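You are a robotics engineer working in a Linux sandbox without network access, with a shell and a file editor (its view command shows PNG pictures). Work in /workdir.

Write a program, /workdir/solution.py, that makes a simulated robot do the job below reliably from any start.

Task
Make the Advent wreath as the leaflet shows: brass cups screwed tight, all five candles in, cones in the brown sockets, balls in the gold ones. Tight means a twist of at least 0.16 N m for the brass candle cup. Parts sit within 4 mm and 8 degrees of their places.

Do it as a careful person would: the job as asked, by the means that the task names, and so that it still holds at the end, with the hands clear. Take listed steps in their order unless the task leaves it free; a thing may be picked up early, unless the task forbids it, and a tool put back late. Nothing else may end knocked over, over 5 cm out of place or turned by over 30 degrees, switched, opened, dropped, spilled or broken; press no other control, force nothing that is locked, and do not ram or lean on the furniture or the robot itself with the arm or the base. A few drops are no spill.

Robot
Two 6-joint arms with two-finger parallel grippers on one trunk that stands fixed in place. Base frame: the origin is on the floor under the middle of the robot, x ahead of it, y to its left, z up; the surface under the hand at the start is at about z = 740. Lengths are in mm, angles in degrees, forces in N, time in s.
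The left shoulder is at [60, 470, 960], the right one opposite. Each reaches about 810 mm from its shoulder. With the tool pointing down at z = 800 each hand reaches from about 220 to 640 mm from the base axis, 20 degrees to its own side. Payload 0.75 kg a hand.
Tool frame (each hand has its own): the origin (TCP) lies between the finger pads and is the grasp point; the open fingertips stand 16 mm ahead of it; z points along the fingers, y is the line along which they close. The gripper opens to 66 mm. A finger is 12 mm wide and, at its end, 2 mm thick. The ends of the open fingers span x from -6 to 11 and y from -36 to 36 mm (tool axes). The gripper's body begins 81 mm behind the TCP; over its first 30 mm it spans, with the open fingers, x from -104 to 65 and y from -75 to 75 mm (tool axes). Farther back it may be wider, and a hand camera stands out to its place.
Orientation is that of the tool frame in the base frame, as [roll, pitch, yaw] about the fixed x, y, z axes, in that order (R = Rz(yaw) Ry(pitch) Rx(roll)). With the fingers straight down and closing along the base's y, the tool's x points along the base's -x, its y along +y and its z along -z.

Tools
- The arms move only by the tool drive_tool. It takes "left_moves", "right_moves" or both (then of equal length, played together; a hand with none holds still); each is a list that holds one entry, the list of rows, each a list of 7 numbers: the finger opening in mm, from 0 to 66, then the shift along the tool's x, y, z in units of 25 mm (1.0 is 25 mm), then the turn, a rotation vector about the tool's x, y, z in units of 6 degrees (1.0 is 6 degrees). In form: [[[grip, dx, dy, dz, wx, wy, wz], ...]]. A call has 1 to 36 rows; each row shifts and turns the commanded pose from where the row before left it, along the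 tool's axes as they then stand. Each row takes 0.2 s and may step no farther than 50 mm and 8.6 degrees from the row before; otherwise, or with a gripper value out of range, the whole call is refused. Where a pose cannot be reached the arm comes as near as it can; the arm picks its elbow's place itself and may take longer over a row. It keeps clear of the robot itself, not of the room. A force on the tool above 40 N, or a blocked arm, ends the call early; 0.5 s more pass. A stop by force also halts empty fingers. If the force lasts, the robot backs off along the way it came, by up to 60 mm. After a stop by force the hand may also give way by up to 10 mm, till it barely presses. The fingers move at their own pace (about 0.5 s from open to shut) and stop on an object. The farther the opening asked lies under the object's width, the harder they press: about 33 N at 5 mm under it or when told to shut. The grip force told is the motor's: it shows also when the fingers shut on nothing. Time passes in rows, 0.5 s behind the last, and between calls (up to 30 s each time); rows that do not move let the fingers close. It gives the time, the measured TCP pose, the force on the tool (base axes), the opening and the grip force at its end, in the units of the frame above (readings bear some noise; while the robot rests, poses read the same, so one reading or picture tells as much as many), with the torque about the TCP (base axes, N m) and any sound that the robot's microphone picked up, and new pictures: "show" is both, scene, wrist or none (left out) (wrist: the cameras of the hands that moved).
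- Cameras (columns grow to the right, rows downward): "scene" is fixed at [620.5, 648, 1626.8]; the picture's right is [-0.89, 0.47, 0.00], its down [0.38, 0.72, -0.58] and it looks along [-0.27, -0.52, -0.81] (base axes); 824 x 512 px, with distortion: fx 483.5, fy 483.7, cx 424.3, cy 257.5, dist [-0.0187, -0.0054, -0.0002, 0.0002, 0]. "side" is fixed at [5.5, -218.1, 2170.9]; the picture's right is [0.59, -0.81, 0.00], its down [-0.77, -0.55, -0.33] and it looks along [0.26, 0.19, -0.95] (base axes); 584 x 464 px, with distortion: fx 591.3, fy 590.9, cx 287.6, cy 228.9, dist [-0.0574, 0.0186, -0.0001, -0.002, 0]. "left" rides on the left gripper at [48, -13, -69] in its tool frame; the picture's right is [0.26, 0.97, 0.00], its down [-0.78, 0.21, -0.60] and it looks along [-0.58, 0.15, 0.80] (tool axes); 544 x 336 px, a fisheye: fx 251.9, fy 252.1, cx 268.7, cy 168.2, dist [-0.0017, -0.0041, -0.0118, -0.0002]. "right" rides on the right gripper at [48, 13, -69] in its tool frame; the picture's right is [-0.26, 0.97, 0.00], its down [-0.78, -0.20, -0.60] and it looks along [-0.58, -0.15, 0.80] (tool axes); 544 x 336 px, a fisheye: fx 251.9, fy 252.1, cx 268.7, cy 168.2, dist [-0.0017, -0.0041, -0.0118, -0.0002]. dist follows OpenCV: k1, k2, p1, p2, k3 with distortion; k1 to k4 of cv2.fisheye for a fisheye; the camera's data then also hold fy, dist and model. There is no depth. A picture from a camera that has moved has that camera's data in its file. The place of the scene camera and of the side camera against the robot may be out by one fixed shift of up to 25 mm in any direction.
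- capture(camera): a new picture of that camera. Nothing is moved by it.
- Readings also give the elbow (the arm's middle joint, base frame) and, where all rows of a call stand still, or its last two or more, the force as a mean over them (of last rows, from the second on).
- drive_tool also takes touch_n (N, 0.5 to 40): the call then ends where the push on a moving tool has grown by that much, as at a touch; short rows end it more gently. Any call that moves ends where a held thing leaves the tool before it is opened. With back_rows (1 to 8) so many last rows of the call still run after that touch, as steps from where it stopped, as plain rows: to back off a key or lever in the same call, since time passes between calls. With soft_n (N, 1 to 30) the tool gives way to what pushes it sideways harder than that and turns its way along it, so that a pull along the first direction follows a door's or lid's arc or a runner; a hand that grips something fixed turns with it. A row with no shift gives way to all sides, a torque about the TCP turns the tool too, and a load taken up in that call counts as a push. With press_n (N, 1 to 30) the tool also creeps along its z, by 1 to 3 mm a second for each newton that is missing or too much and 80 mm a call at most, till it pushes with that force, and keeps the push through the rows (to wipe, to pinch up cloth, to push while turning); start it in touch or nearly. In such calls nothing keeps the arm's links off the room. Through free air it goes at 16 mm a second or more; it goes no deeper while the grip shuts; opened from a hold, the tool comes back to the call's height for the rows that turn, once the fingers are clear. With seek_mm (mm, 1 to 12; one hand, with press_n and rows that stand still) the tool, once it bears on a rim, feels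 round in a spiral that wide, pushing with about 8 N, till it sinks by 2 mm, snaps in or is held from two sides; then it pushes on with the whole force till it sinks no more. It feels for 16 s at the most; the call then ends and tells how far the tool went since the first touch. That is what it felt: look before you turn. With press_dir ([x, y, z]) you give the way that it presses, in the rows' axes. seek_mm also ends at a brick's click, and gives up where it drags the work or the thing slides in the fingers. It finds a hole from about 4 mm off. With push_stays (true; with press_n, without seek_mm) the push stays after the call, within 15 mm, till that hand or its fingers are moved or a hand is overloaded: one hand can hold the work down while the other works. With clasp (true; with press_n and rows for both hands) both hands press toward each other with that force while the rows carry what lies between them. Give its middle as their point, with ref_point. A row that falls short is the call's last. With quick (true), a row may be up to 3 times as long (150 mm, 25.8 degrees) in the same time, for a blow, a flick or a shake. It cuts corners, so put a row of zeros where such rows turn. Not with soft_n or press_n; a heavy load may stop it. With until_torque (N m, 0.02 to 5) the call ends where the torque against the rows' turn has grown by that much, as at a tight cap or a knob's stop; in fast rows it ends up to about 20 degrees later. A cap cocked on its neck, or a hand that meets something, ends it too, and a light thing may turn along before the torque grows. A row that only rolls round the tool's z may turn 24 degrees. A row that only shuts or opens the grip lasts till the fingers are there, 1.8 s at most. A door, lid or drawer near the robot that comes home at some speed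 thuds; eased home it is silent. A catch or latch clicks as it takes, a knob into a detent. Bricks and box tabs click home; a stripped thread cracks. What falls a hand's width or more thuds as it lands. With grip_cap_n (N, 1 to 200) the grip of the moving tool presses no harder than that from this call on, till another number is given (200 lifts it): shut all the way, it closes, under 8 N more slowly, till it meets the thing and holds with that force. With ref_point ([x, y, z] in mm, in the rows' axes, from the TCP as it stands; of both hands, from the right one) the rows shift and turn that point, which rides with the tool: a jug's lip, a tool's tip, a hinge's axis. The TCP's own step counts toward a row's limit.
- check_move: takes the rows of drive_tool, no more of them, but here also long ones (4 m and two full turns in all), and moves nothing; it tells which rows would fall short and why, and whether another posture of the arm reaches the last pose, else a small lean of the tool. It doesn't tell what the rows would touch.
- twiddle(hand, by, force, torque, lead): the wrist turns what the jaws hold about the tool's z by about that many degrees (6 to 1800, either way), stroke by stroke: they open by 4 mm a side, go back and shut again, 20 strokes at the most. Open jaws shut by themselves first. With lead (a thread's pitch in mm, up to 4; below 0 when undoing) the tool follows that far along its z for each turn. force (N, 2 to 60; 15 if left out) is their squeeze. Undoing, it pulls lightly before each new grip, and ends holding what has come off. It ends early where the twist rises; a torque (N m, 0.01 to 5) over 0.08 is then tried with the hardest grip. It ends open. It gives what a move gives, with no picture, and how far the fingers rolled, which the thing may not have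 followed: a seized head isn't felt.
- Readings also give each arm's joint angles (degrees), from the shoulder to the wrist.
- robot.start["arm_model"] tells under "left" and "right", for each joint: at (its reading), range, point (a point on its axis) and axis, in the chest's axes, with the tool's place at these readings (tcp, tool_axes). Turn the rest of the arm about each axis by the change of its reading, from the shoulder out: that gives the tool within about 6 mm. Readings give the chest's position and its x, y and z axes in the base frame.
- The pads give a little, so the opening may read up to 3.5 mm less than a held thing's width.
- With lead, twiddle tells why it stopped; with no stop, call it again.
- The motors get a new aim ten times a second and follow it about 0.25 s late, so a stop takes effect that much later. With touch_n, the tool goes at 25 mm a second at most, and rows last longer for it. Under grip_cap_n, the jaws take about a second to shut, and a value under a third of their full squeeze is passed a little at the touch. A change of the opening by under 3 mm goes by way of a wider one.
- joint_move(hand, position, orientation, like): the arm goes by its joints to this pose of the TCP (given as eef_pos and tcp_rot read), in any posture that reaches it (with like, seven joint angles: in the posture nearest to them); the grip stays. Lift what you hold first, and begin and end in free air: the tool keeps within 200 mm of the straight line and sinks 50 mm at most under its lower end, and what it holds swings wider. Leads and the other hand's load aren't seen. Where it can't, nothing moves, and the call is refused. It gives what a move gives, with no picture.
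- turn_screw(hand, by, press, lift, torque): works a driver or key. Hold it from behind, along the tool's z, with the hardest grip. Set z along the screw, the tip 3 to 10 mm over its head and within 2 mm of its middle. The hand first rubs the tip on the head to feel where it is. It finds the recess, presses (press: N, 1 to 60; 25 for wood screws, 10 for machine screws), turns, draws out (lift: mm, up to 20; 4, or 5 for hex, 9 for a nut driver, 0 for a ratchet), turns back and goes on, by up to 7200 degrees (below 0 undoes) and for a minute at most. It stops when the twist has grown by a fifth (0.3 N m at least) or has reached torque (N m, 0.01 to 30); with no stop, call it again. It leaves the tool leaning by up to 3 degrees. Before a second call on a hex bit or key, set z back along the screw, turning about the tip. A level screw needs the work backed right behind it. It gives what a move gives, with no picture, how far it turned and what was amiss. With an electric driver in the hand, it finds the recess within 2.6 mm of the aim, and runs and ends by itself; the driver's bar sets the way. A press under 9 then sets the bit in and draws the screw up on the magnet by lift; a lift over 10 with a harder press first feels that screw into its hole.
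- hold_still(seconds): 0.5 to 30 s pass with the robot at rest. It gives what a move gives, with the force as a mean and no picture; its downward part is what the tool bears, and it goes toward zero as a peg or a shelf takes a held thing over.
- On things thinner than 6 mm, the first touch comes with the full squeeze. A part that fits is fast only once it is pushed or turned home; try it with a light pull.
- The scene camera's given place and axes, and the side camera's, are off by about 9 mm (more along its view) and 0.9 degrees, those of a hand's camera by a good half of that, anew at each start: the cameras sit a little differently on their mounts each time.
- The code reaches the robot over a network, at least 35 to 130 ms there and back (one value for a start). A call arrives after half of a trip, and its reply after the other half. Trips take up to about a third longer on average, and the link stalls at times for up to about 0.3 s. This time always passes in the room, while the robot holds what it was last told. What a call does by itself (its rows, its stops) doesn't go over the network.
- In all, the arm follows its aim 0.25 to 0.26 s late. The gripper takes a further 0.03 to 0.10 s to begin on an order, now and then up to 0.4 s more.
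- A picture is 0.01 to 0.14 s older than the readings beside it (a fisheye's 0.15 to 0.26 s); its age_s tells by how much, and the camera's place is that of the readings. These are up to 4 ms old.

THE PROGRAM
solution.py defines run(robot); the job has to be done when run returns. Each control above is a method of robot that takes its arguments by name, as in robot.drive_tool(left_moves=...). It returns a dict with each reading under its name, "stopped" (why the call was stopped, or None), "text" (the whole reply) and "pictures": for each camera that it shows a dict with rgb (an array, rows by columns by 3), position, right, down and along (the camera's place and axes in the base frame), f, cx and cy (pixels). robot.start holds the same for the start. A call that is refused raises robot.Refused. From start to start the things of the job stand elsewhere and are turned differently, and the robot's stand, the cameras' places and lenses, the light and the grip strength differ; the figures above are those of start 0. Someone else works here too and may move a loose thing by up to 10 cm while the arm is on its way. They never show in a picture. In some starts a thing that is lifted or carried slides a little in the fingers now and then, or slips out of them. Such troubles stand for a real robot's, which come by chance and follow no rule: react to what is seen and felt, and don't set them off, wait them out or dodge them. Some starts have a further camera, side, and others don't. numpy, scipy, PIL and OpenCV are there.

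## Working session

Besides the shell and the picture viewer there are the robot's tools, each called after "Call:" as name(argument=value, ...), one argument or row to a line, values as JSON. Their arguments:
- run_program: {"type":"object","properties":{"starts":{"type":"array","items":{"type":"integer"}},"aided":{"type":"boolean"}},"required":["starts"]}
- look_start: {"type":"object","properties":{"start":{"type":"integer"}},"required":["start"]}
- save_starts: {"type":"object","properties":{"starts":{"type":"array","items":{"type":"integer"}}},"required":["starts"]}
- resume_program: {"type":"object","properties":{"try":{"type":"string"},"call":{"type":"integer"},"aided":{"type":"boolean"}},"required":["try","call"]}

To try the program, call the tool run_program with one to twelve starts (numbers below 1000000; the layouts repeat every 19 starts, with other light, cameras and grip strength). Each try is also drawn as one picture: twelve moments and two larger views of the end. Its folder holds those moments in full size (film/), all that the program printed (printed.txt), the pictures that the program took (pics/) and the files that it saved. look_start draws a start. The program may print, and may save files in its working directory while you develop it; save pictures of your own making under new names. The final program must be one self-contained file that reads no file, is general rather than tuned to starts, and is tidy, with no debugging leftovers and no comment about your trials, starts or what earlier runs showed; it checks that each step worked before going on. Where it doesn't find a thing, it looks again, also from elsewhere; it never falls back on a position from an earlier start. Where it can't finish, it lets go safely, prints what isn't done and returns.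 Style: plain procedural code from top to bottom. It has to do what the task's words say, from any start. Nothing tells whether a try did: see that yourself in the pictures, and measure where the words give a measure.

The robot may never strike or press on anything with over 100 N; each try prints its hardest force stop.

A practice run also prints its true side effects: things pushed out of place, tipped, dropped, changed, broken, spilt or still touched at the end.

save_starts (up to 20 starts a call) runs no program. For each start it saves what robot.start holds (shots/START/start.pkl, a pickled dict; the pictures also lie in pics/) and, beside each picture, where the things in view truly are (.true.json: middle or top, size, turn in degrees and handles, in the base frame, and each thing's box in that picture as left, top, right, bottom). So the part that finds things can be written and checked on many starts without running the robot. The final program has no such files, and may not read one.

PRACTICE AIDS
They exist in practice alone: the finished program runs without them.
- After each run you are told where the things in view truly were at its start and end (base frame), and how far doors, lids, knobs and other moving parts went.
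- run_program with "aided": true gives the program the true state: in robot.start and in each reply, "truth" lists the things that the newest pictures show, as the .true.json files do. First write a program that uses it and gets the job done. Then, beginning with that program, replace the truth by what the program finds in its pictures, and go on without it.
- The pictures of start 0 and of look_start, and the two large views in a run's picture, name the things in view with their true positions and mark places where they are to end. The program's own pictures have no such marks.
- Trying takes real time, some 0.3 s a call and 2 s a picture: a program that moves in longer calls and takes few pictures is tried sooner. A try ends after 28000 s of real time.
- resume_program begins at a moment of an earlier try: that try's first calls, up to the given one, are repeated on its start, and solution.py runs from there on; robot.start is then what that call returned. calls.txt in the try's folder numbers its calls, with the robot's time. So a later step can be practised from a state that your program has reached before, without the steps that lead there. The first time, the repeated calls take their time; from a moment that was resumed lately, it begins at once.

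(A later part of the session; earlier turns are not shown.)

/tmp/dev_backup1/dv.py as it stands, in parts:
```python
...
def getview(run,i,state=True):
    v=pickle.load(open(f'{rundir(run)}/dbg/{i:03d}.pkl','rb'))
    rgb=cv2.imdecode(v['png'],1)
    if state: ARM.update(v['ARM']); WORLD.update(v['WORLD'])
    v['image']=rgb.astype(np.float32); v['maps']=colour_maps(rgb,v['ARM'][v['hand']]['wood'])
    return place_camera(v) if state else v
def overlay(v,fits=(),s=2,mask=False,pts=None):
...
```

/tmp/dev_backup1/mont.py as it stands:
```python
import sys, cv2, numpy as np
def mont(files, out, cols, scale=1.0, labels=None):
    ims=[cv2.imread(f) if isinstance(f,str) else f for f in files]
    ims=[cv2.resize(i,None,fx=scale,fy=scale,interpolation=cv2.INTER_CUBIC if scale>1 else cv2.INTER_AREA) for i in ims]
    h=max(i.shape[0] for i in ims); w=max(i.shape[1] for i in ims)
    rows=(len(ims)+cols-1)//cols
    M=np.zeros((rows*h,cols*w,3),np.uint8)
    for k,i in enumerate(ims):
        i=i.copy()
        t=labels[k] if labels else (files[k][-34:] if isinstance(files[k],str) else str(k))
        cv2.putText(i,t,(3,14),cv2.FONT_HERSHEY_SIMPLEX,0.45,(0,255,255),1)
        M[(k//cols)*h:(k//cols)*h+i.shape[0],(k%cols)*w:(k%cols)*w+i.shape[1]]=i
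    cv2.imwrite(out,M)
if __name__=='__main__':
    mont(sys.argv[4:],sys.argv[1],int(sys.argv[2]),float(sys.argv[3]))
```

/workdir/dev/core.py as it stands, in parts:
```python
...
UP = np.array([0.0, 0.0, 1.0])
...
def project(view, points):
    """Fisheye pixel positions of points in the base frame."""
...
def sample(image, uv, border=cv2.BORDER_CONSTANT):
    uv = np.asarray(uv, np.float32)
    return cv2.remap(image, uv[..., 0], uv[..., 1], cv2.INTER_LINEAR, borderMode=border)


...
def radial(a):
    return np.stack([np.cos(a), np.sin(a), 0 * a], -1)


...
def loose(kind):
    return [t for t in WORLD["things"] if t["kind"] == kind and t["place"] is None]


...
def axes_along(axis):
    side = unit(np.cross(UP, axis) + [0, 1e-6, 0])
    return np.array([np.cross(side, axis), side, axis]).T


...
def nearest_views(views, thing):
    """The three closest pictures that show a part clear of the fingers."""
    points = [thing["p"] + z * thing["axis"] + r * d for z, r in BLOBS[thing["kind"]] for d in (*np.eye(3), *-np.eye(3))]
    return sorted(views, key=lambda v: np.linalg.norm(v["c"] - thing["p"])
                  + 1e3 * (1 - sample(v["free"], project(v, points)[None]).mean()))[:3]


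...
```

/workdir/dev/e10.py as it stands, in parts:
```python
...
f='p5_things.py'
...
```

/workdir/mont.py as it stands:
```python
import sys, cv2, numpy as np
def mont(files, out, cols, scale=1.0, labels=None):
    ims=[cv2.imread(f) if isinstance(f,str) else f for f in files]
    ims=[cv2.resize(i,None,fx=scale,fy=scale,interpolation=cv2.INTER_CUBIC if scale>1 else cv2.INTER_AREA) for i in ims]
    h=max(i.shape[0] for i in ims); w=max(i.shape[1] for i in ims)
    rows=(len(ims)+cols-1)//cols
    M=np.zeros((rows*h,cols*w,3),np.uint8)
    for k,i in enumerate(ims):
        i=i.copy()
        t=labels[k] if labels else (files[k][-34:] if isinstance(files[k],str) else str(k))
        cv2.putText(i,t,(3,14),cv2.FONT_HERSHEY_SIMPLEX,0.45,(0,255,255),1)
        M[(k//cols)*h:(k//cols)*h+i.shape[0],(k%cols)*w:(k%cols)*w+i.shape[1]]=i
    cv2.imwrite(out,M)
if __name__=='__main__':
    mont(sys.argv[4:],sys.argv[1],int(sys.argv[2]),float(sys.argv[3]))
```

Call:
run_program(
  starts=[108,109,110,111,112,113],
  aided=true,
)

```text
start 108: the program ran to its end; ended at 664 s after 573 calls; force stops 0; side effects: none; picture: runs/021_start108/film.png
truly, at the start (base frame, mm): fir wreath ring middle [386.0, -63.0, 759.0], turned -92.0 degrees; red candle middle [526.0, -273.0, 821.0], turned -81.0 degrees; pine cone pick middle [288.0, 158.0, 775.0], turned -29.0 degrees; gold ball pick middle [386.0, 418.0, 774.0], turned 90.0 degrees; red candle middle [535.0, -329.0, 821.0], turned -81.0 degrees; pine cone pick middle [575.0, 423.0, 775.0], turned -137.0 degrees; gold ball pick middle [571.0, 264.0, 773.0], turned 87.0 degrees; red candle middle [543.0, -384.0, 821.0], turned -81.0 degrees; pine cone pick middle [579.0, 197.0, 775.0],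 turned -130.0 degrees; gold ball pick middle [467.0, 427.0, 774.0], turned -29.0 degrees; red candle middle [551.0, -439.0, 821.0], turned -81.0 degrees; pine cone pick middle [449.0, 148.0, 775.0], turned -10.0 degrees; gold ball pick middle [348.0, 149.0, 774.0], turned 93.0 degrees; white pillar candle middle [332.0, -401.0, 790.0], turned 76.0 degrees; brass candle cup middle [309.0, -589.0, 758.0], turned -29.0 degrees; brass candle cup middle [412.0, -393.0, 758.0], turned 88.0 degrees
truly, at the end (base frame, mm): 
Trouble: the pillar did not go into its place
Not done: brass cups screwed tight (4 missing)
Not done: cones in the brown sockets (4 missing)
Not done: balls in the gold sockets (4 missing)
Not done: red candles in the cups (4 missing)

start 109: the program ran to its end; ended at 374 s after 257 calls; force stops 0; side effects: none; picture: runs/021_start109/film.png
truly, at the start (base frame, mm): fir wreath ring middle [415.0, -55.0, 759.0], turned -90.0 degrees; red candle middle [503.0, -293.0, 821.0], turned -90.0 degrees; pine cone pick middle [395.0, 379.0, 775.0], turned -6.0 degrees; gold ball pick middle [287.0, 239.0, 779.0], turned -76.0 degrees; red candle middle [503.0, -349.0, 821.0], turned -90.0 degrees; pine cone pick middle [431.0, 163.0, 775.0], turned 34.0 degrees; gold ball pick middle [568.0, 265.0, 773.0], turned 166.0 degrees; red candle middle [503.0, -405.0, 821.0], turned -90.0 degrees; pine cone pick middle [592.0, 343.0, 775.0], turned 16.0 degrees; gold ball pick middle [491.0, 162.0, 774.0], turned 86.0 degrees; red candle middle [503.0, -461.0, 821.0], turned -90.0 degrees; pine cone pick middle [277.0, 157.0, 775.0], turned -146.0 degrees; gold ball pick middle [297.0, 359.0, 774.0], turned 62.0 degrees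; white pillar candle middle [417.0, -403.0, 790.0], turned -48.0 degrees; brass candle cup middle [319.0, -545.0, 758.0], turned 81.0 degrees; brass candle cup middle [430.0, -266.0, 758.0], turned -24.0 degrees
truly, at the end (base frame, mm): fir wreath ring middle [415.0, -55.0, 759.0], turned -90.0 degrees; red candle middle [503.0, -293.0, 821.0], turned -90.0 degrees; pine cone pick middle [395.0, 379.0, 775.0], turned -6.0 degrees; gold ball pick middle [287.0, 239.0, 779.0], turned -76.0 degrees; red candle middle [503.0, -349.0, 821.0], turned -90.0 degrees; pine cone pick middle [431.0, 163.0, 775.0], turned 34.0 degrees; gold ball pick middle [568.0, 265.0, 773.0], turned 166.0 degrees; red candle middle [503.0, -405.0, 821.0], turned -90.0 degrees; pine cone pick middle [592.0, 343.0, 775.0], turned 16.0 degrees; gold ball pick middle [491.0, 162.0, 774.0], turned 86.0 degrees; red candle middle [503.0, -461.0, 821.0], turned -90.0 degrees; pine cone pick middle [277.0, 157.0, 775.0], turned -146.0 degrees; gold ball pick middle [297.0, 359.0, 774.0], turned 62.0 degrees; white pillar candle middle [414.0, -56.0, 801.0], turned -159.0 degrees; brass candle cup middle [319.0, -545.0, 758.0], turned 81.0 degrees; brass candle cup middle [430.0, -266.0, 758.0], turned -24.0 degrees
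Not done: brass cups screwed tight (4 missing)
Not done: cones in the brown sockets (4 missing)
Not done: balls in the gold sockets (4 missing)
Not done: red candles in the cups (4 missing)

start 110: the program ran to its end; ended at 345 s after 238 calls; force stops 0; side effects: none; picture: runs/021_start110/film.png
truly, at the start (base frame, mm): fir wreath ring middle [375.0, -46.0, 759.0], turned -93.0 degrees; red candle middle [517.0, -302.0, 821.0], turned -90.0 degrees; pine cone pick middle [255.0, 403.0, 775.0], turned -84.0 degrees; gold ball pick middle [596.0, 193.0, 774.0], turned 98.0 degrees; red candle middle [518.0, -358.0, 821.0], turned -90.0 degrees; pine cone pick middle [529.0, 360.0, 775.0], turned 164.0 degrees; gold ball pick middle [501.0, 435.0, 773.0], turned 97.0 degrees; red candle middle [518.0, -414.0, 821.0], turned -90.0 degrees; pine cone pick middle [284.0, 175.0, 775.0], turned 45.0 degrees; gold ball pick middle [488.0, 164.0, 774.0], turned 31.0 degrees; red candle middle [518.0, -470.0, 821.0], turned -90.0 degrees; pine cone pick middle [378.0, 157.0, 775.0], turned -23.0 degrees; gold ball pick middle [537.0, 274.0, 774.0], turned -122.0 degrees; white pillar candle middle [347.0, -395.0, 790.0], turned -172.0 degrees; brass candle cup middle [397.0, -263.0, 758.0], turned -101.0 degrees; brass candle cup middle [617.0, -392.0, 758.0], turned 15.0 degrees
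truly, at the end (base frame, mm): fir wreath ring middle [375.0, -46.0, 759.0], turned -93.0 degrees; red candle middle [517.0, -302.0, 821.0], turned -90.0 degrees; pine cone pick middle [255.0, 403.0, 775.0], turned -84.0 degrees; gold ball pick middle [596.0, 193.0, 774.0], turned 98.0 degrees; red candle middle [518.0, -358.0, 821.0], turned -90.0 degrees; pine cone pick middle [529.0, 360.0, 775.0], turned 164.0 degrees; gold ball pick middle [501.0, 435.0, 773.0], turned 97.0 degrees; red candle middle [518.0, -414.0, 821.0], turned -90.0 degrees; pine cone pick middle [284.0, 175.0, 775.0], turned 45.0 degrees; gold ball pick middle [488.0, 164.0, 774.0], turned 31.0 degrees; red candle middle [518.0, -470.0, 821.0], turned -90.0 degrees; pine cone pick middle [378.0, 157.0, 775.0], turned -23.0 degrees; gold ball pick middle [537.0, 274.0, 774.0], turned -122.0 degrees; white pillar candle middle [375.0, -46.0, 801.0], turned -135.0 degrees; brass candle cup middle [397.0, -263.0, 758.0], turned -101.0 degrees; brass candle cup middle [617.0, -392.0, 758.0], turned 15.0 degrees
Not done: brass cups screwed tight (4 missing)
Not done: cones in the brown sockets (4 missing)
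Not done: balls in the gold sockets (4 missing)
Not done: red candles in the cups (4 missing)

start 111: the program ran to its end; ended at 505 s after 391 calls; force stops 0; side effects: none; picture: runs/021_start111/film.png
truly, at the start (base frame, mm): fir wreath ring middle [427.0, -62.0, 759.0], turned -92.0 degrees; red candle middle [525.0, -294.0, 821.0], turned -93.0 degrees; pine cone pick middle [297.0, 155.0, 775.0], turned -175.0 degrees; gold ball pick middle [414.0, 149.0, 774.0], turned 21.0 degrees; red candle middle [522.0, -350.0, 821.0], turned -93.0 degrees; pine cone pick middle [502.0, 153.0, 775.0], turned -51.0 degrees; gold ball pick middle [618.0, 285.0, 773.0], turned 178.0 degrees; red candle middle [518.0, -406.0, 821.0], turned -93.0 degrees; pine cone pick middle [419.0, 422.0, 775.0], turned -113.0 degrees; gold ball pick middle [598.0, 158.0, 774.0], turned -100.0 degrees; red candle middle [515.0, -462.0, 821.0], turned -93.0 degrees; pine cone pick middle [297.0, 433.0, 775.0], turned 92.0 degrees; gold ball pick middle [495.0, 405.0, 774.0], turned 21.0 degrees; white pillar candle middle [430.0, -307.0, 790.0], turned -14.0 degrees; brass candle cup middle [293.0, -437.0, 758.0], turned -146.0 degrees; brass candle cup middle [245.0, -363.0, 758.0], turned 56.0 degrees
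truly, at the end (base frame, mm): fir wreath ring middle [427.0, -62.0, 759.0], turned -92.0 degrees; red candle middle [525.0, -294.0, 821.0], turned -93.0 degrees; pine cone pick middle [297.0, 155.0, 775.0], turned -175.0 degrees; gold ball pick middle [414.0, 149.0, 774.0], turned 21.0 degrees; red candle middle [522.0, -350.0, 821.0], turned -93.0 degrees; pine cone pick middle [502.0, 153.0, 775.0], turned -51.0 degrees; gold ball pick middle [618.0, 285.0, 773.0], turned 178.0 degrees; red candle middle [518.0, -406.0, 821.0], turned -93.0 degrees; pine cone pick middle [419.0, 422.0, 775.0], turned -113.0 degrees; gold ball pick middle [598.0, 158.0, 774.0], turned -100.0 degrees; red candle middle [515.0, -462.0, 821.0], turned -93.0 degrees; pine cone pick middle [297.0, 433.0, 775.0], turned 92.0 degrees; gold ball pick middle [495.0, 405.0, 774.0], turned 21.0 degrees; white pillar candle middle [427.0, -61.0, 801.0], turned -105.0 degrees; brass candle cup middle [293.0, -437.0, 758.0], turned -146.0 degrees; brass candle cup middle [245.0, -363.0, 758.0], turned 56.0 degrees
Not done: brass cups screwed tight (4 missing)
Not done: cones in the brown sockets (4 missing)
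Not done: balls in the gold sockets (4 missing)
Not done: red candles in the cups (4 missing)

start 112: the program ran to its end; ended at 408 s after 262 calls; force stops 0; side effects: none; picture: runs/021_start112/film.png
truly, at the start (base frame, mm): fir wreath ring middle [439.0, -51.0, 759.0], turned -91.0 degrees; red candle middle [525.0, -271.0, 821.0], turned -90.0 degrees; pine cone pick middle [484.0, 210.0, 775.0], turned -121.0 degrees; gold ball pick middle [224.0, 193.0, 774.0], turned 97.0 degrees; red candle middle [525.0, -327.0, 821.0], turned -90.0 degrees; pine cone pick middle [402.0, 173.0, 775.0], turned -23.0 degrees; gold ball pick middle [662.0, 300.0, 773.0], turned 78.0 degrees; red candle middle [525.0, -383.0, 821.0], turned -90.0 degrees; pine cone pick middle [580.0, 168.0, 775.0], turned 95.0 degrees; gold ball pick middle [396.0, 409.0, 774.0], turned 47.0 degrees; red candle middle [525.0, -439.0, 821.0], turned -90.0 degrees; pine cone pick middle [330.0, 451.0, 775.0], turned 107.0 degrees; gold ball pick middle [586.0, 246.0, 774.0], turned -122.0 degrees; white pillar candle middle [402.0, -498.0, 790.0], turned -7.0 degrees; brass candle cup middle [355.0, -272.0, 758.0], turned 70.0 degrees; brass candle cup middle [281.0, -308.0, 758.0], turned -143.0 degrees
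truly, at the end (base frame, mm): fir wreath ring middle [439.0, -51.0, 759.0], turned -91.0 degrees; red candle middle [525.0, -271.0, 821.0], turned -90.0 degrees; pine cone pick middle [484.0, 210.0, 775.0], turned -121.0 degrees; gold ball pick middle [224.0, 193.0, 774.0], turned 97.0 degrees; red candle middle [525.0, -327.0, 821.0], turned -90.0 degrees; pine cone pick middle [402.0, 173.0, 775.0], turned -23.0 degrees; gold ball pick middle [662.0, 300.0, 773.0], turned 78.0 degrees; red candle middle [525.0, -383.0, 821.0], turned -90.0 degrees; pine cone pick middle [580.0, 168.0, 775.0], turned 95.0 degrees; gold ball pick middle [396.0, 409.0, 774.0], turned 47.0 degrees; red candle middle [525.0, -439.0, 821.0], turned -90.0 degrees; pine cone pick middle [330.0, 451.0, 775.0], turned 107.0 degrees; gold ball pick middle [586.0, 246.0, 774.0], turned -122.0 degrees; white pillar candle middle [438.0, -52.0, 801.0], turned -37.0 degrees; brass candle cup middle [355.0, -272.0, 758.0], turned 70.0 degrees; brass candle cup middle [281.0, -308.0, 758.0], turned -143.0 degrees
Not done: brass cups screwed tight (4 missing)
Not done: cones in the brown sockets (4 missing)
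Not done: balls in the gold sockets (4 missing)
Not done: red candles in the cups (4 missing)

start 113: the program ran to its end; ended at 334 s after 239 calls; force stops 0; side effects: none; picture: runs/021_start113/film.png
truly, at the start (base frame, mm): fir wreath ring middle [417.0, -66.0, 759.0], turned -92.0 degrees; red candle middle [525.0, -286.0, 821.0], turned -93.0 degrees; pine cone pick middle [292.0, 159.0, 775.0], turned -174.0 degrees; gold ball pick middle [421.0, 166.0, 774.0], turned -22.0 degrees; red candle middle [522.0, -342.0, 821.0], turned -93.0 degrees; pine cone pick middle [547.0, 409.0, 775.0], turned -99.0 degrees; gold ball pick middle [269.0, 418.0, 773.0], turned 81.0 degrees; red candle middle [519.0, -398.0, 821.0], turned -93.0 degrees; pine cone pick middle [486.0, 423.0, 775.0], turned -19.0 degrees; gold ball pick middle [613.0, 357.0, 774.0], turned -59.0 degrees; red candle middle [515.0, -454.0, 821.0], turned -93.0 degrees; pine cone pick middle [648.0, 231.0, 775.0], turned -62.0 degrees; gold ball pick middle [494.0, 173.0, 774.0], turned 93.0 degrees; white pillar candle middle [439.0, -413.0, 790.0], turned 99.0 degrees; brass candle cup middle [399.0, -496.0, 758.0], turned -72.0 degrees; brass candle cup middle [429.0, -273.0, 758.0], turned 81.0 degrees
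truly, at the end (base frame, mm): fir wreath ring middle [417.0, -66.0, 759.0], turned -92.0 degrees; red candle middle [525.0, -286.0, 821.0], turned -93.0 degrees; pine cone pick middle [292.0, 159.0, 775.0], turned -174.0 degrees; gold ball pick middle [421.0, 166.0, 774.0], turned -22.0 degrees; red candle middle [522.0, -342.0, 821.0], turned -93.0 degrees; pine cone pick middle [547.0, 409.0, 775.0], turned -99.0 degrees; gold ball pick middle [269.0, 418.0, 773.0], turned 81.0 degrees; red candle middle [519.0, -398.0, 821.0], turned -93.0 degrees; pine cone pick middle [486.0, 423.0, 775.0], turned -19.0 degrees; gold ball pick middle [613.0, 357.0, 774.0], turned -59.0 degrees; red candle middle [515.0, -454.0, 821.0], turned -93.0 degrees; pine cone pick middle [648.0, 231.0, 775.0], turned -62.0 degrees; gold ball pick middle [494.0, 173.0, 774.0], turned 93.0 degrees; white pillar candle middle [418.0, -66.0, 801.0], turned 76.0 degrees; brass candle cup middle [399.0, -496.0, 758.0], turned -72.0 degrees; brass candle cup middle [429.0, -273.0, 758.0], turned 81.0 degrees
Not done: brass cups screwed tight (4 missing)
Not done: cones in the brown sockets (4 missing)
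Not done: balls in the gold sockets (4 missing)
Not done: red candles in the cups (4 missing)
```

```bash
cd /workdir/dev; for s in 108 109 110 111 112 113; do echo == $s; grep -E "TOPP|PREP|TRUE|part pillar| pick |locate|set down|TROUB|placed|try |gripped" ../runs/021_start$s/debug.txt | awk 'f||/TOPP|PREP/{f=1;print}' | sed -E "s/np.float64//g; s/ +/ /g; s/\[ /[/g; s/'box.*//; s/\('fir wr[^)]*\), //" | cut -c1-210 | uniq -s 12 | head -24; done
```

```text
== 108
c117 t155 TOPPLED pillar [520. -540. 740.] [-0.67 -0.24 0.71]
c161 t214 part pillar [419.12 -538.23 762.99] [0.99 0.11 0.02] 0.65 0.48
c161 t214 TRUE {'name': 'white pillar candle', 'centre': [461.0, -532.0, 765.0], 'size': [50.0, 50.0, 100.0], 'yaw': 96.0, 'tilt': 90, 'foot_top_z': [730.0, 800.0]}
c161 t214 pick right pillar [419.12 -538.23 762.99] [0.99 0.11 0.02] None 75
c164 t243 #50 right locate pillar [n147 s0.81 p[419.8 -538.3 760.5] sp[0.2 0.1 0.4]] [419.12 -538.23 762.99] [0.99 0.12 0.02]
c167 t246 #51 right locate pillar [n253 s0.88 p[420.6 -537.6 761.7] sp[0.2 0.1 0.2]] [419.75 -538.34 760.47] [0.99 0.12 -0.01]
c169 t248 gripped 48.50 26.80
c172 t250 set down [460. -560. 740.] [0. 0. 1.]
c181 t264 pick right pillar [460. -560. 740.] [0. 0. 1.] None 0
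c184 t272 #54 right locate pillar [n209 s0.84 p[458.9 -561.4 737.5] sp[0.1 0.1 0.3]] [460. -560. 740.] [0. -0. 1.]
c187 t274 #55 right locate pillar [n312 s0.82 p[458.4 -561.1 738.7] sp[0.1 0.1 0.1]] [458.86 -561.43 737.46] [0.01 -0. 1. ]
c189 t276 gripped 49.00 26.70
c205 t291 try pillar [-0.45 -0.67 -8.38]
c222 t305 try pillar [0.16 -0.31 -8.29]
c241 t320 try pillar [-0.52 -0.57 -7.95]
c258 t334 try pillar [0.5 0.7 -8.12]
c276 t349 try pillar [-0.91 0.24 -7.95]
c294 t363 try pillar [0.17 -0.62 -8.21]
c312 t378 try pillar [-0.69 -0.23 -8.37]
c333 t395 try pillar [-0.89 0.11 -7.73]
c351 t410 try pillar [0.19 -0.85 -8.35]
c370 t425 try pillar [0.18 0.37 -4.04]
c387 t439 try pillar [0.76 0.03 -8.25]
c406 t455 try pillar [-1.15 -0.97 -8.4 ]
== 109
c116 t161 TOPPLED pillar [260. -240. 740.] [0.38 -0.59 0.71]
c160 t221 part pillar [299.43 -320.23 769.55] [-0.52 0.85 -0.04] 0.69 0.40
c160 t221 TRUE {'name': 'white pillar candle', 'centre': [277.0, -276.0, 765.0], 'size': [50.0, 50.0, 100.0], 'yaw': 32.0, 'tilt': 90, 'foot_top_z': [735.0, 795.0]}
c160 t221 pick right pillar [299.43 -320.23 769.55] [-0.52 0.85 -0.04] None 90
c163 t251 #50 right locate pillar [n171 s0.90 p[299.9 -318.1 766.8] sp[0.1 0.3 0.5]] [299.43 -320.23 769.55] [-0.53 0.85 -0.04]
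c166 t253 #51 right locate pillar [n242 s0.94 p[300.2 -318.7 765.3] sp[0.1 0.2 0.1]] [299.93 -318.12 766.8 ] [-0.53 0.85 -0.01]
c167 t255 gripped 48.50 33.00
c170 t257 set down [360. -460. 740.] [0. 0. 1.]
c180 t274 pick right pillar [360. -460. 740.] [0. 0. 1.] None 0
c183 t282 #54 right locate pillar [n215 s0.85 p[361. -457.8 740.9] sp[0.1 0.1 0.3]] [360. -460. 740.] [-0. 0. 1.]
c186 t284 #55 right locate pillar [n302 s0.86 p[360.8 -457.9 742.1] sp[0.1 0.1 0.1]] [360.98 -457.75 740.93] [0. -0. 1.]
c189 t287 gripped 48.80 32.80
c205 t302 try pillar [0.18 0.23 -8.62]
c210 t306 #59 placed pillar [n154 s0.78 p[409.6 -58.6 751.2] sp[0.2 0.1 0.4]] [-0.21 -0.07 1.1 ] 3.55 [('white ', [414.0, -56.0, 801.0], -159.0, 180, [751.0, 851.0])]
== 110
c113 t159 PREPARE FAILED a part slipped out of the right hand
c160 t223 part pillar [338.7 -396.42 739.42] [0. 0. 1.] 0.68 0.50
c160 t223 pick right pillar [338.7 -396.42 739.42] [0. 0. 1.] None 0
c163 t246 #49 right locate pillar [n210 s0.80 p[339.4 -396.7 737.9] sp[0.1 0.1 0.3]] [338.7 -396.42 739.42] [-0. -0. 1.]
c166 t248 #50 right locate pillar [n370 s0.90 p[341.5 -398. 739.2] sp[0.1 0. 0.1]] [339.37 -396.73 737.87] [-0.02 0.01 1. ]
c168 t251 gripped 48.70 32.80
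c186 t268 try pillar [0.8 -0.48 -12.08]
c191 t272 #54 placed pillar [n147 s0.68 p[369.2 -48.7 749.9] sp[0.1 0.1 0.4]] [-0.81 -0.16 -0.17] 1.79 [('white ', [375.0, -46.0, 801.0], -135.0, 0, [751.0, 851.0])]
== 111
c117 t160 TOPPLED pillar [280. -260. 740.] [0.34 0.62 0.71]
c161 t220 part pillar [274.55 -265.59 763.19] [0.48 0.88 0.02] 0.62 0.46
c161 t220 TRUE {'name': 'white pillar candle', 'centre': [295.0, -222.0, 765.0], 'size': [50.0, 50.0, 100.0], 'yaw': -30.0, 'tilt': 90, 'foot_top_z': [730.0, 800.0]}
c161 t220 pick right pillar [274.55 -265.59 763.19] [0.48 0.88 0.02] None 90
c164 t244 #50 right locate pillar [n156 s0.88 p[272.7 -266.4 765.3] sp[0.2 0.2 0.5]] [274.55 -265.59 763.19] [0.5 0.86 -0.02]
c167 t246 #51 right locate pillar [n250 s0.99 p[272.6 -266.8 764.8] sp[0.1 0.2 0.1]] [272.74 -266.43 765.26] [0.5 0.87 0. ]
c169 t249 gripped 48.50 20.70
c172 t251 set down [285. -320. 765.] [1. 0. 0.]
c184 t266 pick right pillar [285. -320. 765.] [1. 0. 0.] None 90
c187 t271 #54 right locate pillar [n156 s0.89 p[284. -316.5 764.2] sp[0.3 0.1 0.4]] [285. -320. 765.] [1. 0.02 0. ]
c191 t274 #55 right locate pillar [n237 s0.93 p[284.4 -316. 765.1] sp[0.2 0.1 0.2]] [283.99 -316.55 764.17] [1. 0.01 -0. ]
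c192 t276 gripped 48.50 21.10
c195 t278 set down [285. -320. 765.] [1. 0. 0.]
c205 t288 pick right pillar [285. -320. 765.] [1. 0. 0.] None 90
c208 t292 #58 right locate pillar [n145 s0.83 p[283. -321.3 765.1] sp[0.3 0.1 0.5]] [285. -320. 765.] [1. -0.01 -0.02]
c211 t294 #59 right locate pillar [n230 s0.90 p[282.6 -321.4 764.7] sp[0.2 0. 0.1]] [282.97 -321.26 765.13] [1. -0.01 -0.01]
c213 t297 gripped 47.60 21.70
c216 t299 set down [285. -320. 765.] [1. 0. 0.]
c227 t310 pick right pillar [285. -320. 765.] [1. 0. 0.] None 90
c230 t314 #62 right locate pillar [n154 s0.88 p[284. -320.2 765. ] sp[0.3 0.1 0.4]] [285. -320. 765.] [1. -0.02 -0.03]
c233 t316 #63 right locate pillar [n228 s0.90 p[283.8 -320.1 764.5] sp[0.2 0.1 0.1]] [284.02 -320.22 765.02] [1. -0.02 -0. ]
c235 t319 gripped 48.50 21.10
c238 t321 set down [285. -320. 765.] [1. 0. 0.]
c250 t333 pick right pillar [285. -320. 765.] [1. 0. 0.] None 90
== 112
c117 t173 TOPPLED pillar [380. -400. 740.] [0.39 -0.59 0.71]
c161 t236 part pillar [355.72 -403.56 764.34] [-0.01 -1. -0.02] 0.68 0.48
c161 t236 TRUE {'name': 'white pillar candle', 'centre': [351.0, -449.0, 765.0], 'size': [50.0, 50.0, 100.0], 'yaw': 179.0, 'tilt': 90, 'foot_top_z': [737.0, 793.0]}
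c161 t236 pick right pillar [355.72 -403.56 764.34] [-0.01 -1. -0.02] None 75
c164 t268 #50 right locate pillar [n152 s0.83 p[354.4 -403. 762.5] sp[0.1 0.2 0.4]] [355.72 -403.56 764.34] [-0.02 -1. -0. ]
c167 t271 #51 right locate pillar [n257 s0.89 p[354.9 -402.2 763.3] sp[0. 0.1 0.1]] [354.42 -402.98 762.47] [-0.02 -1. 0. ]
c169 t274 gripped 48.90 28.60
c172 t276 set down [380. -380. 740.] [0. 0. 1.]
c183 t294 pick right pillar [380. -380. 740.] [0. 0. 1.] None 0
c186 t303 #54 right locate pillar [n211 s0.85 p[379.9 -380. 736.8] sp[0.1 0.1 0.3]] [380. -380. 740.] [0. 0.01 1. ]
c189 t305 #55 right locate pillar [n336 s0.92 p[381.8 -380.7 737.6] sp[0.1 0. 0.1]] [379.89 -380.04 736.8 ] [-0.02 0.02 1. ]
c191 t308 gripped 48.70 29.80
c210 t327 try pillar [0.41 0. -11.85]
c215 t332 #59 placed pillar [n150 s0.74 p[447.3 -56.4 750. ] sp[0.1 0.1 0.5]] [-0.72 -0.22 0.01] 1.69 [('white ', [438.0, -52.0, 801.0], -37.0, 0, [751.0, 851.0])]
== 113
c116 t158 TOPPLED pillar [340. -360. 740.] [0.41 0.57 0.71]
c160 t219 part pillar [329.57 -375.67 738.69] [0. 0. 1.] 0.85 0.74
c160 t219 pick right pillar [329.57 -375.67 738.69] [0. 0. 1.] None 0
c163 t240 #50 right locate pillar [n199 s0.81 p[328.8 -375.3 737.6] sp[0.1 0.1 0.4]] [329.57 -375.67 738.69] [0. 0. 1.]
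c166 t243 #51 right locate pillar [n324 s0.90 p[329.5 -375.3 738.1] sp[0.1 0. 0.1]] [328.77 -375.34 737.64] [0. 0. 1.]
c168 t245 gripped 49.00 24.80
c187 t262 try pillar [1.03 0.72 -12.59]
c192 t267 #55 placed pillar [n161 s0.81 p[411.2 -65.2 749.1] sp[0.2 0.1 0.4]] [0.03 0.66 -0.96] 1.76 [('white ', [418.0, -66.0, 801.0], 76.0, 0, [751.0, 851.0])]
```

```bash
cd /workdir/dev; cat > b4.py <<'E'
from dv import *
core.DEBUG=lambda *a:None
ims=[];lab=[]
for s in (108,109,111,112):
    run=f'021_start{s}'
    vs=[getview(run,i) for i in range(36,50)]; getview(run,49)
    th=loose('pillar')[0]; near=nearest_views(vs,th); mid=th['p']+50*th['axis']
    for v in near+[getview(run,50),getview(run,51)]:
        u=project(v,mid); k=int(130*v['f']/np.linalg.norm(v['c']-mid)) if v['id']<50 else 300
        im=overlay(v,(),1,pts=np.array([th['p']+108*th['axis']]))
        ims.append(cv2.resize(cv2.getRectSubPix(im,(k,k),(float(u[0]),float(u[1]))),(260,260),interpolation=cv2.INTER_CUBIC)); lab.append(f"{s} {v['id']}")
mont(ims,'/workdir/v/m1.png',5,1,lab)
E
python3 b4.py
```

```text
(no output)
```

View /workdir/v/m1.png

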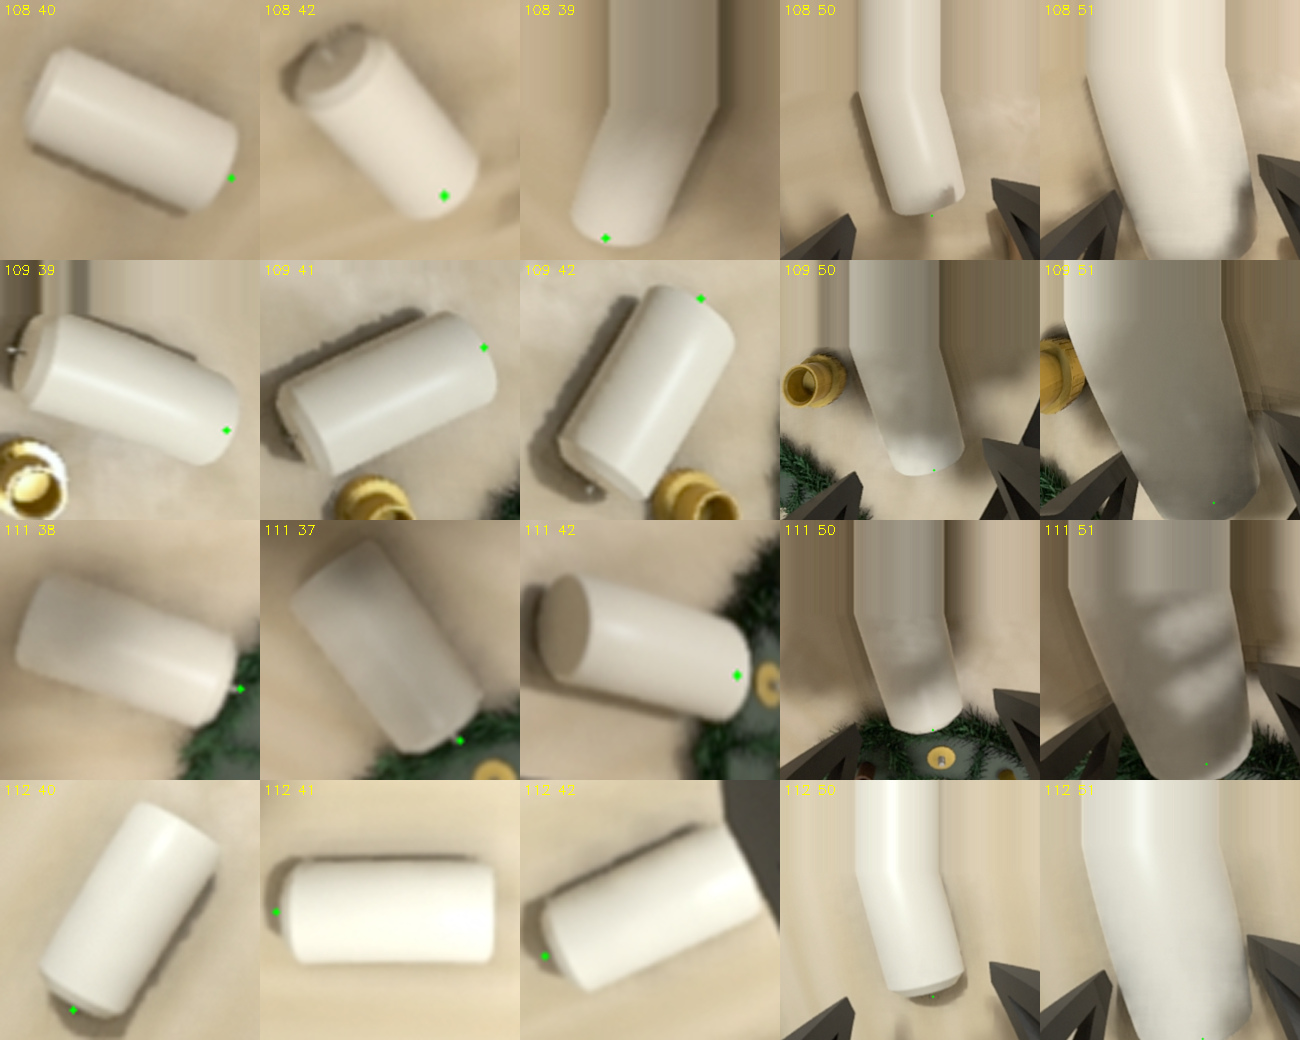

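```bash
cd /workdir/dev; cat > b5.py <<'E'
from dv import *
import re
core.DEBUG=lambda *a:None
items=[]
for d in sorted(glob.glob('/workdir/runs/019_*')+glob.glob('/workdir/runs/02[01]_*')):
    ids=[int(m[1]) for l in open(d+'/debug.txt') for m in [re.search(r'#(\d+) \w+ locate pillar.* 1\. *\]$',l.strip())] if m and re.search(r'(1\.\s*|1\.0\d*)\]$',l.strip())]
    if ids: items.append((d.split('/')[-1],ids[-2:]))
def score(view,thing):
    axes=axes_along(thing['axis']); a=radial(np.arange(48)*np.pi/24)
    g=np.arange(-12,12.1,0.5); X,Y=np.meshgrid(g,g)
    P=thing['p']+np.stack([X,Y,np.full_like(X,100)],-1)@axes.T
    top=cv2.GaussianBlur(np.log(sample(view['image'],project(view,P)).mean(2)+12),(0,0),0.8)
    wick=cv2.morphologyEx(top,cv2.MORPH_BLACKHAT,np.ones((7,7),np.uint8))[8:-8,8:-8].max()
    r=np.arange(15,23,0.5)
    L=np.log(sample(view['image'],project(view,thing['p']+(a[:,None]*r[:,None]+100*UP)@axes.T)).mean(2)+12)
    ring=np.median(np.abs(L[:,2:]-L[:,:-2])[:,3:-2].max(1))
    return round(float(wick),3),round(float(ring),3)
ims=[];lab=[]
for run,ids in items:
    out=[]
    for i in ids:
        v=getview(run,i); th=loose('pillar')[0]; f=v['fits'][0]; th=dict(th,axis=f['R'][:,2],p=f['p'])
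        out.append(score(v,th))
    print(run,ids,out)
    u=project(v,th['p']+100*th['axis']); ims.append(cv2.getRectSubPix(overlay(v,(),1),(170,170),(float(u[0]),float(u[1])))); lab.append(run[-8:])
mont(ims,'/workdir/v/m1.png',9,1,lab)
E
python3 b5.py
```

```text
019_start0 [100, 101] [(0.304, 0.084), (0.388, 0.126)]
019_start1 [85, 86] [(0.619, 0.118), (0.572, 0.094)]
019_start17 [88, 89] [(0.884, 0.118), (1.107, 0.235)]
019_start2 [85, 86] [(0.57, 0.073), (0.685, 0.146)]
019_start29 [104, 105] [(0.701, 0.177), (0.982, 0.567)]
019_start3 [117, 118] [(0.487, 0.08), (0.622, 0.083)]
019_start30 [73, 74] [(0.376, 0.102), (0.689, 0.122)]
019_start31 [120, 121] [(0.545, 0.11), (0.71, 0.13)]
019_start4 [85, 86] [(0.248, 0.087), (0.618, 0.141)]
019_start6 [85, 86] [(0.312, 0.062), (0.679, 0.173)]
019_start7 [94, 95] [(0.299, 0.099), (0.384, 0.15)]
019_start9 [280, 281] [(0.771, 0.153), (1.084, 0.183)]
020_start100 [33, 34] [(0.281, 0.103), (0.396, 0.201)]
020_start101 [33, 34] [(0.376, 0.06), (0.521, 0.206)]
020_start102 [50, 51] [(0.334, 0.072), (0.512, 0.161)]
020_start103 [50, 51] [(0.361, 0.124), (0.496, 0.134)]
020_start104 [33, 34] [(0.644, 0.208), (0.818, 0.736)]
020_start105 [33, 34] [(0.341, 0.118), (0.72, 0.133)]
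020_start106 [33, 34] [(0.381, 0.092), (0.651, 0.117)]
020_start107 [33, 34] [(0.493, 0.085), (0.988, 0.099)]
021_start108 [100, 101] [(0.013, 0.037), (0.014, 0.081)]
021_start109 [54, 55] [(0.013, 0.04), (0.013, 0.111)]
021_start110 [49, 50] [(0.221, 0.061), (0.521, 0.162)]
021_start111 [78, 79] [(0.433, 0.062), (0.582, 0.191)]
021_start112 [54, 55] [(0.448, 0.058), (0.598, 0.214)]
021_start113 [50, 51] [(0.342, 0.077), (0.549, 0.276)]
```

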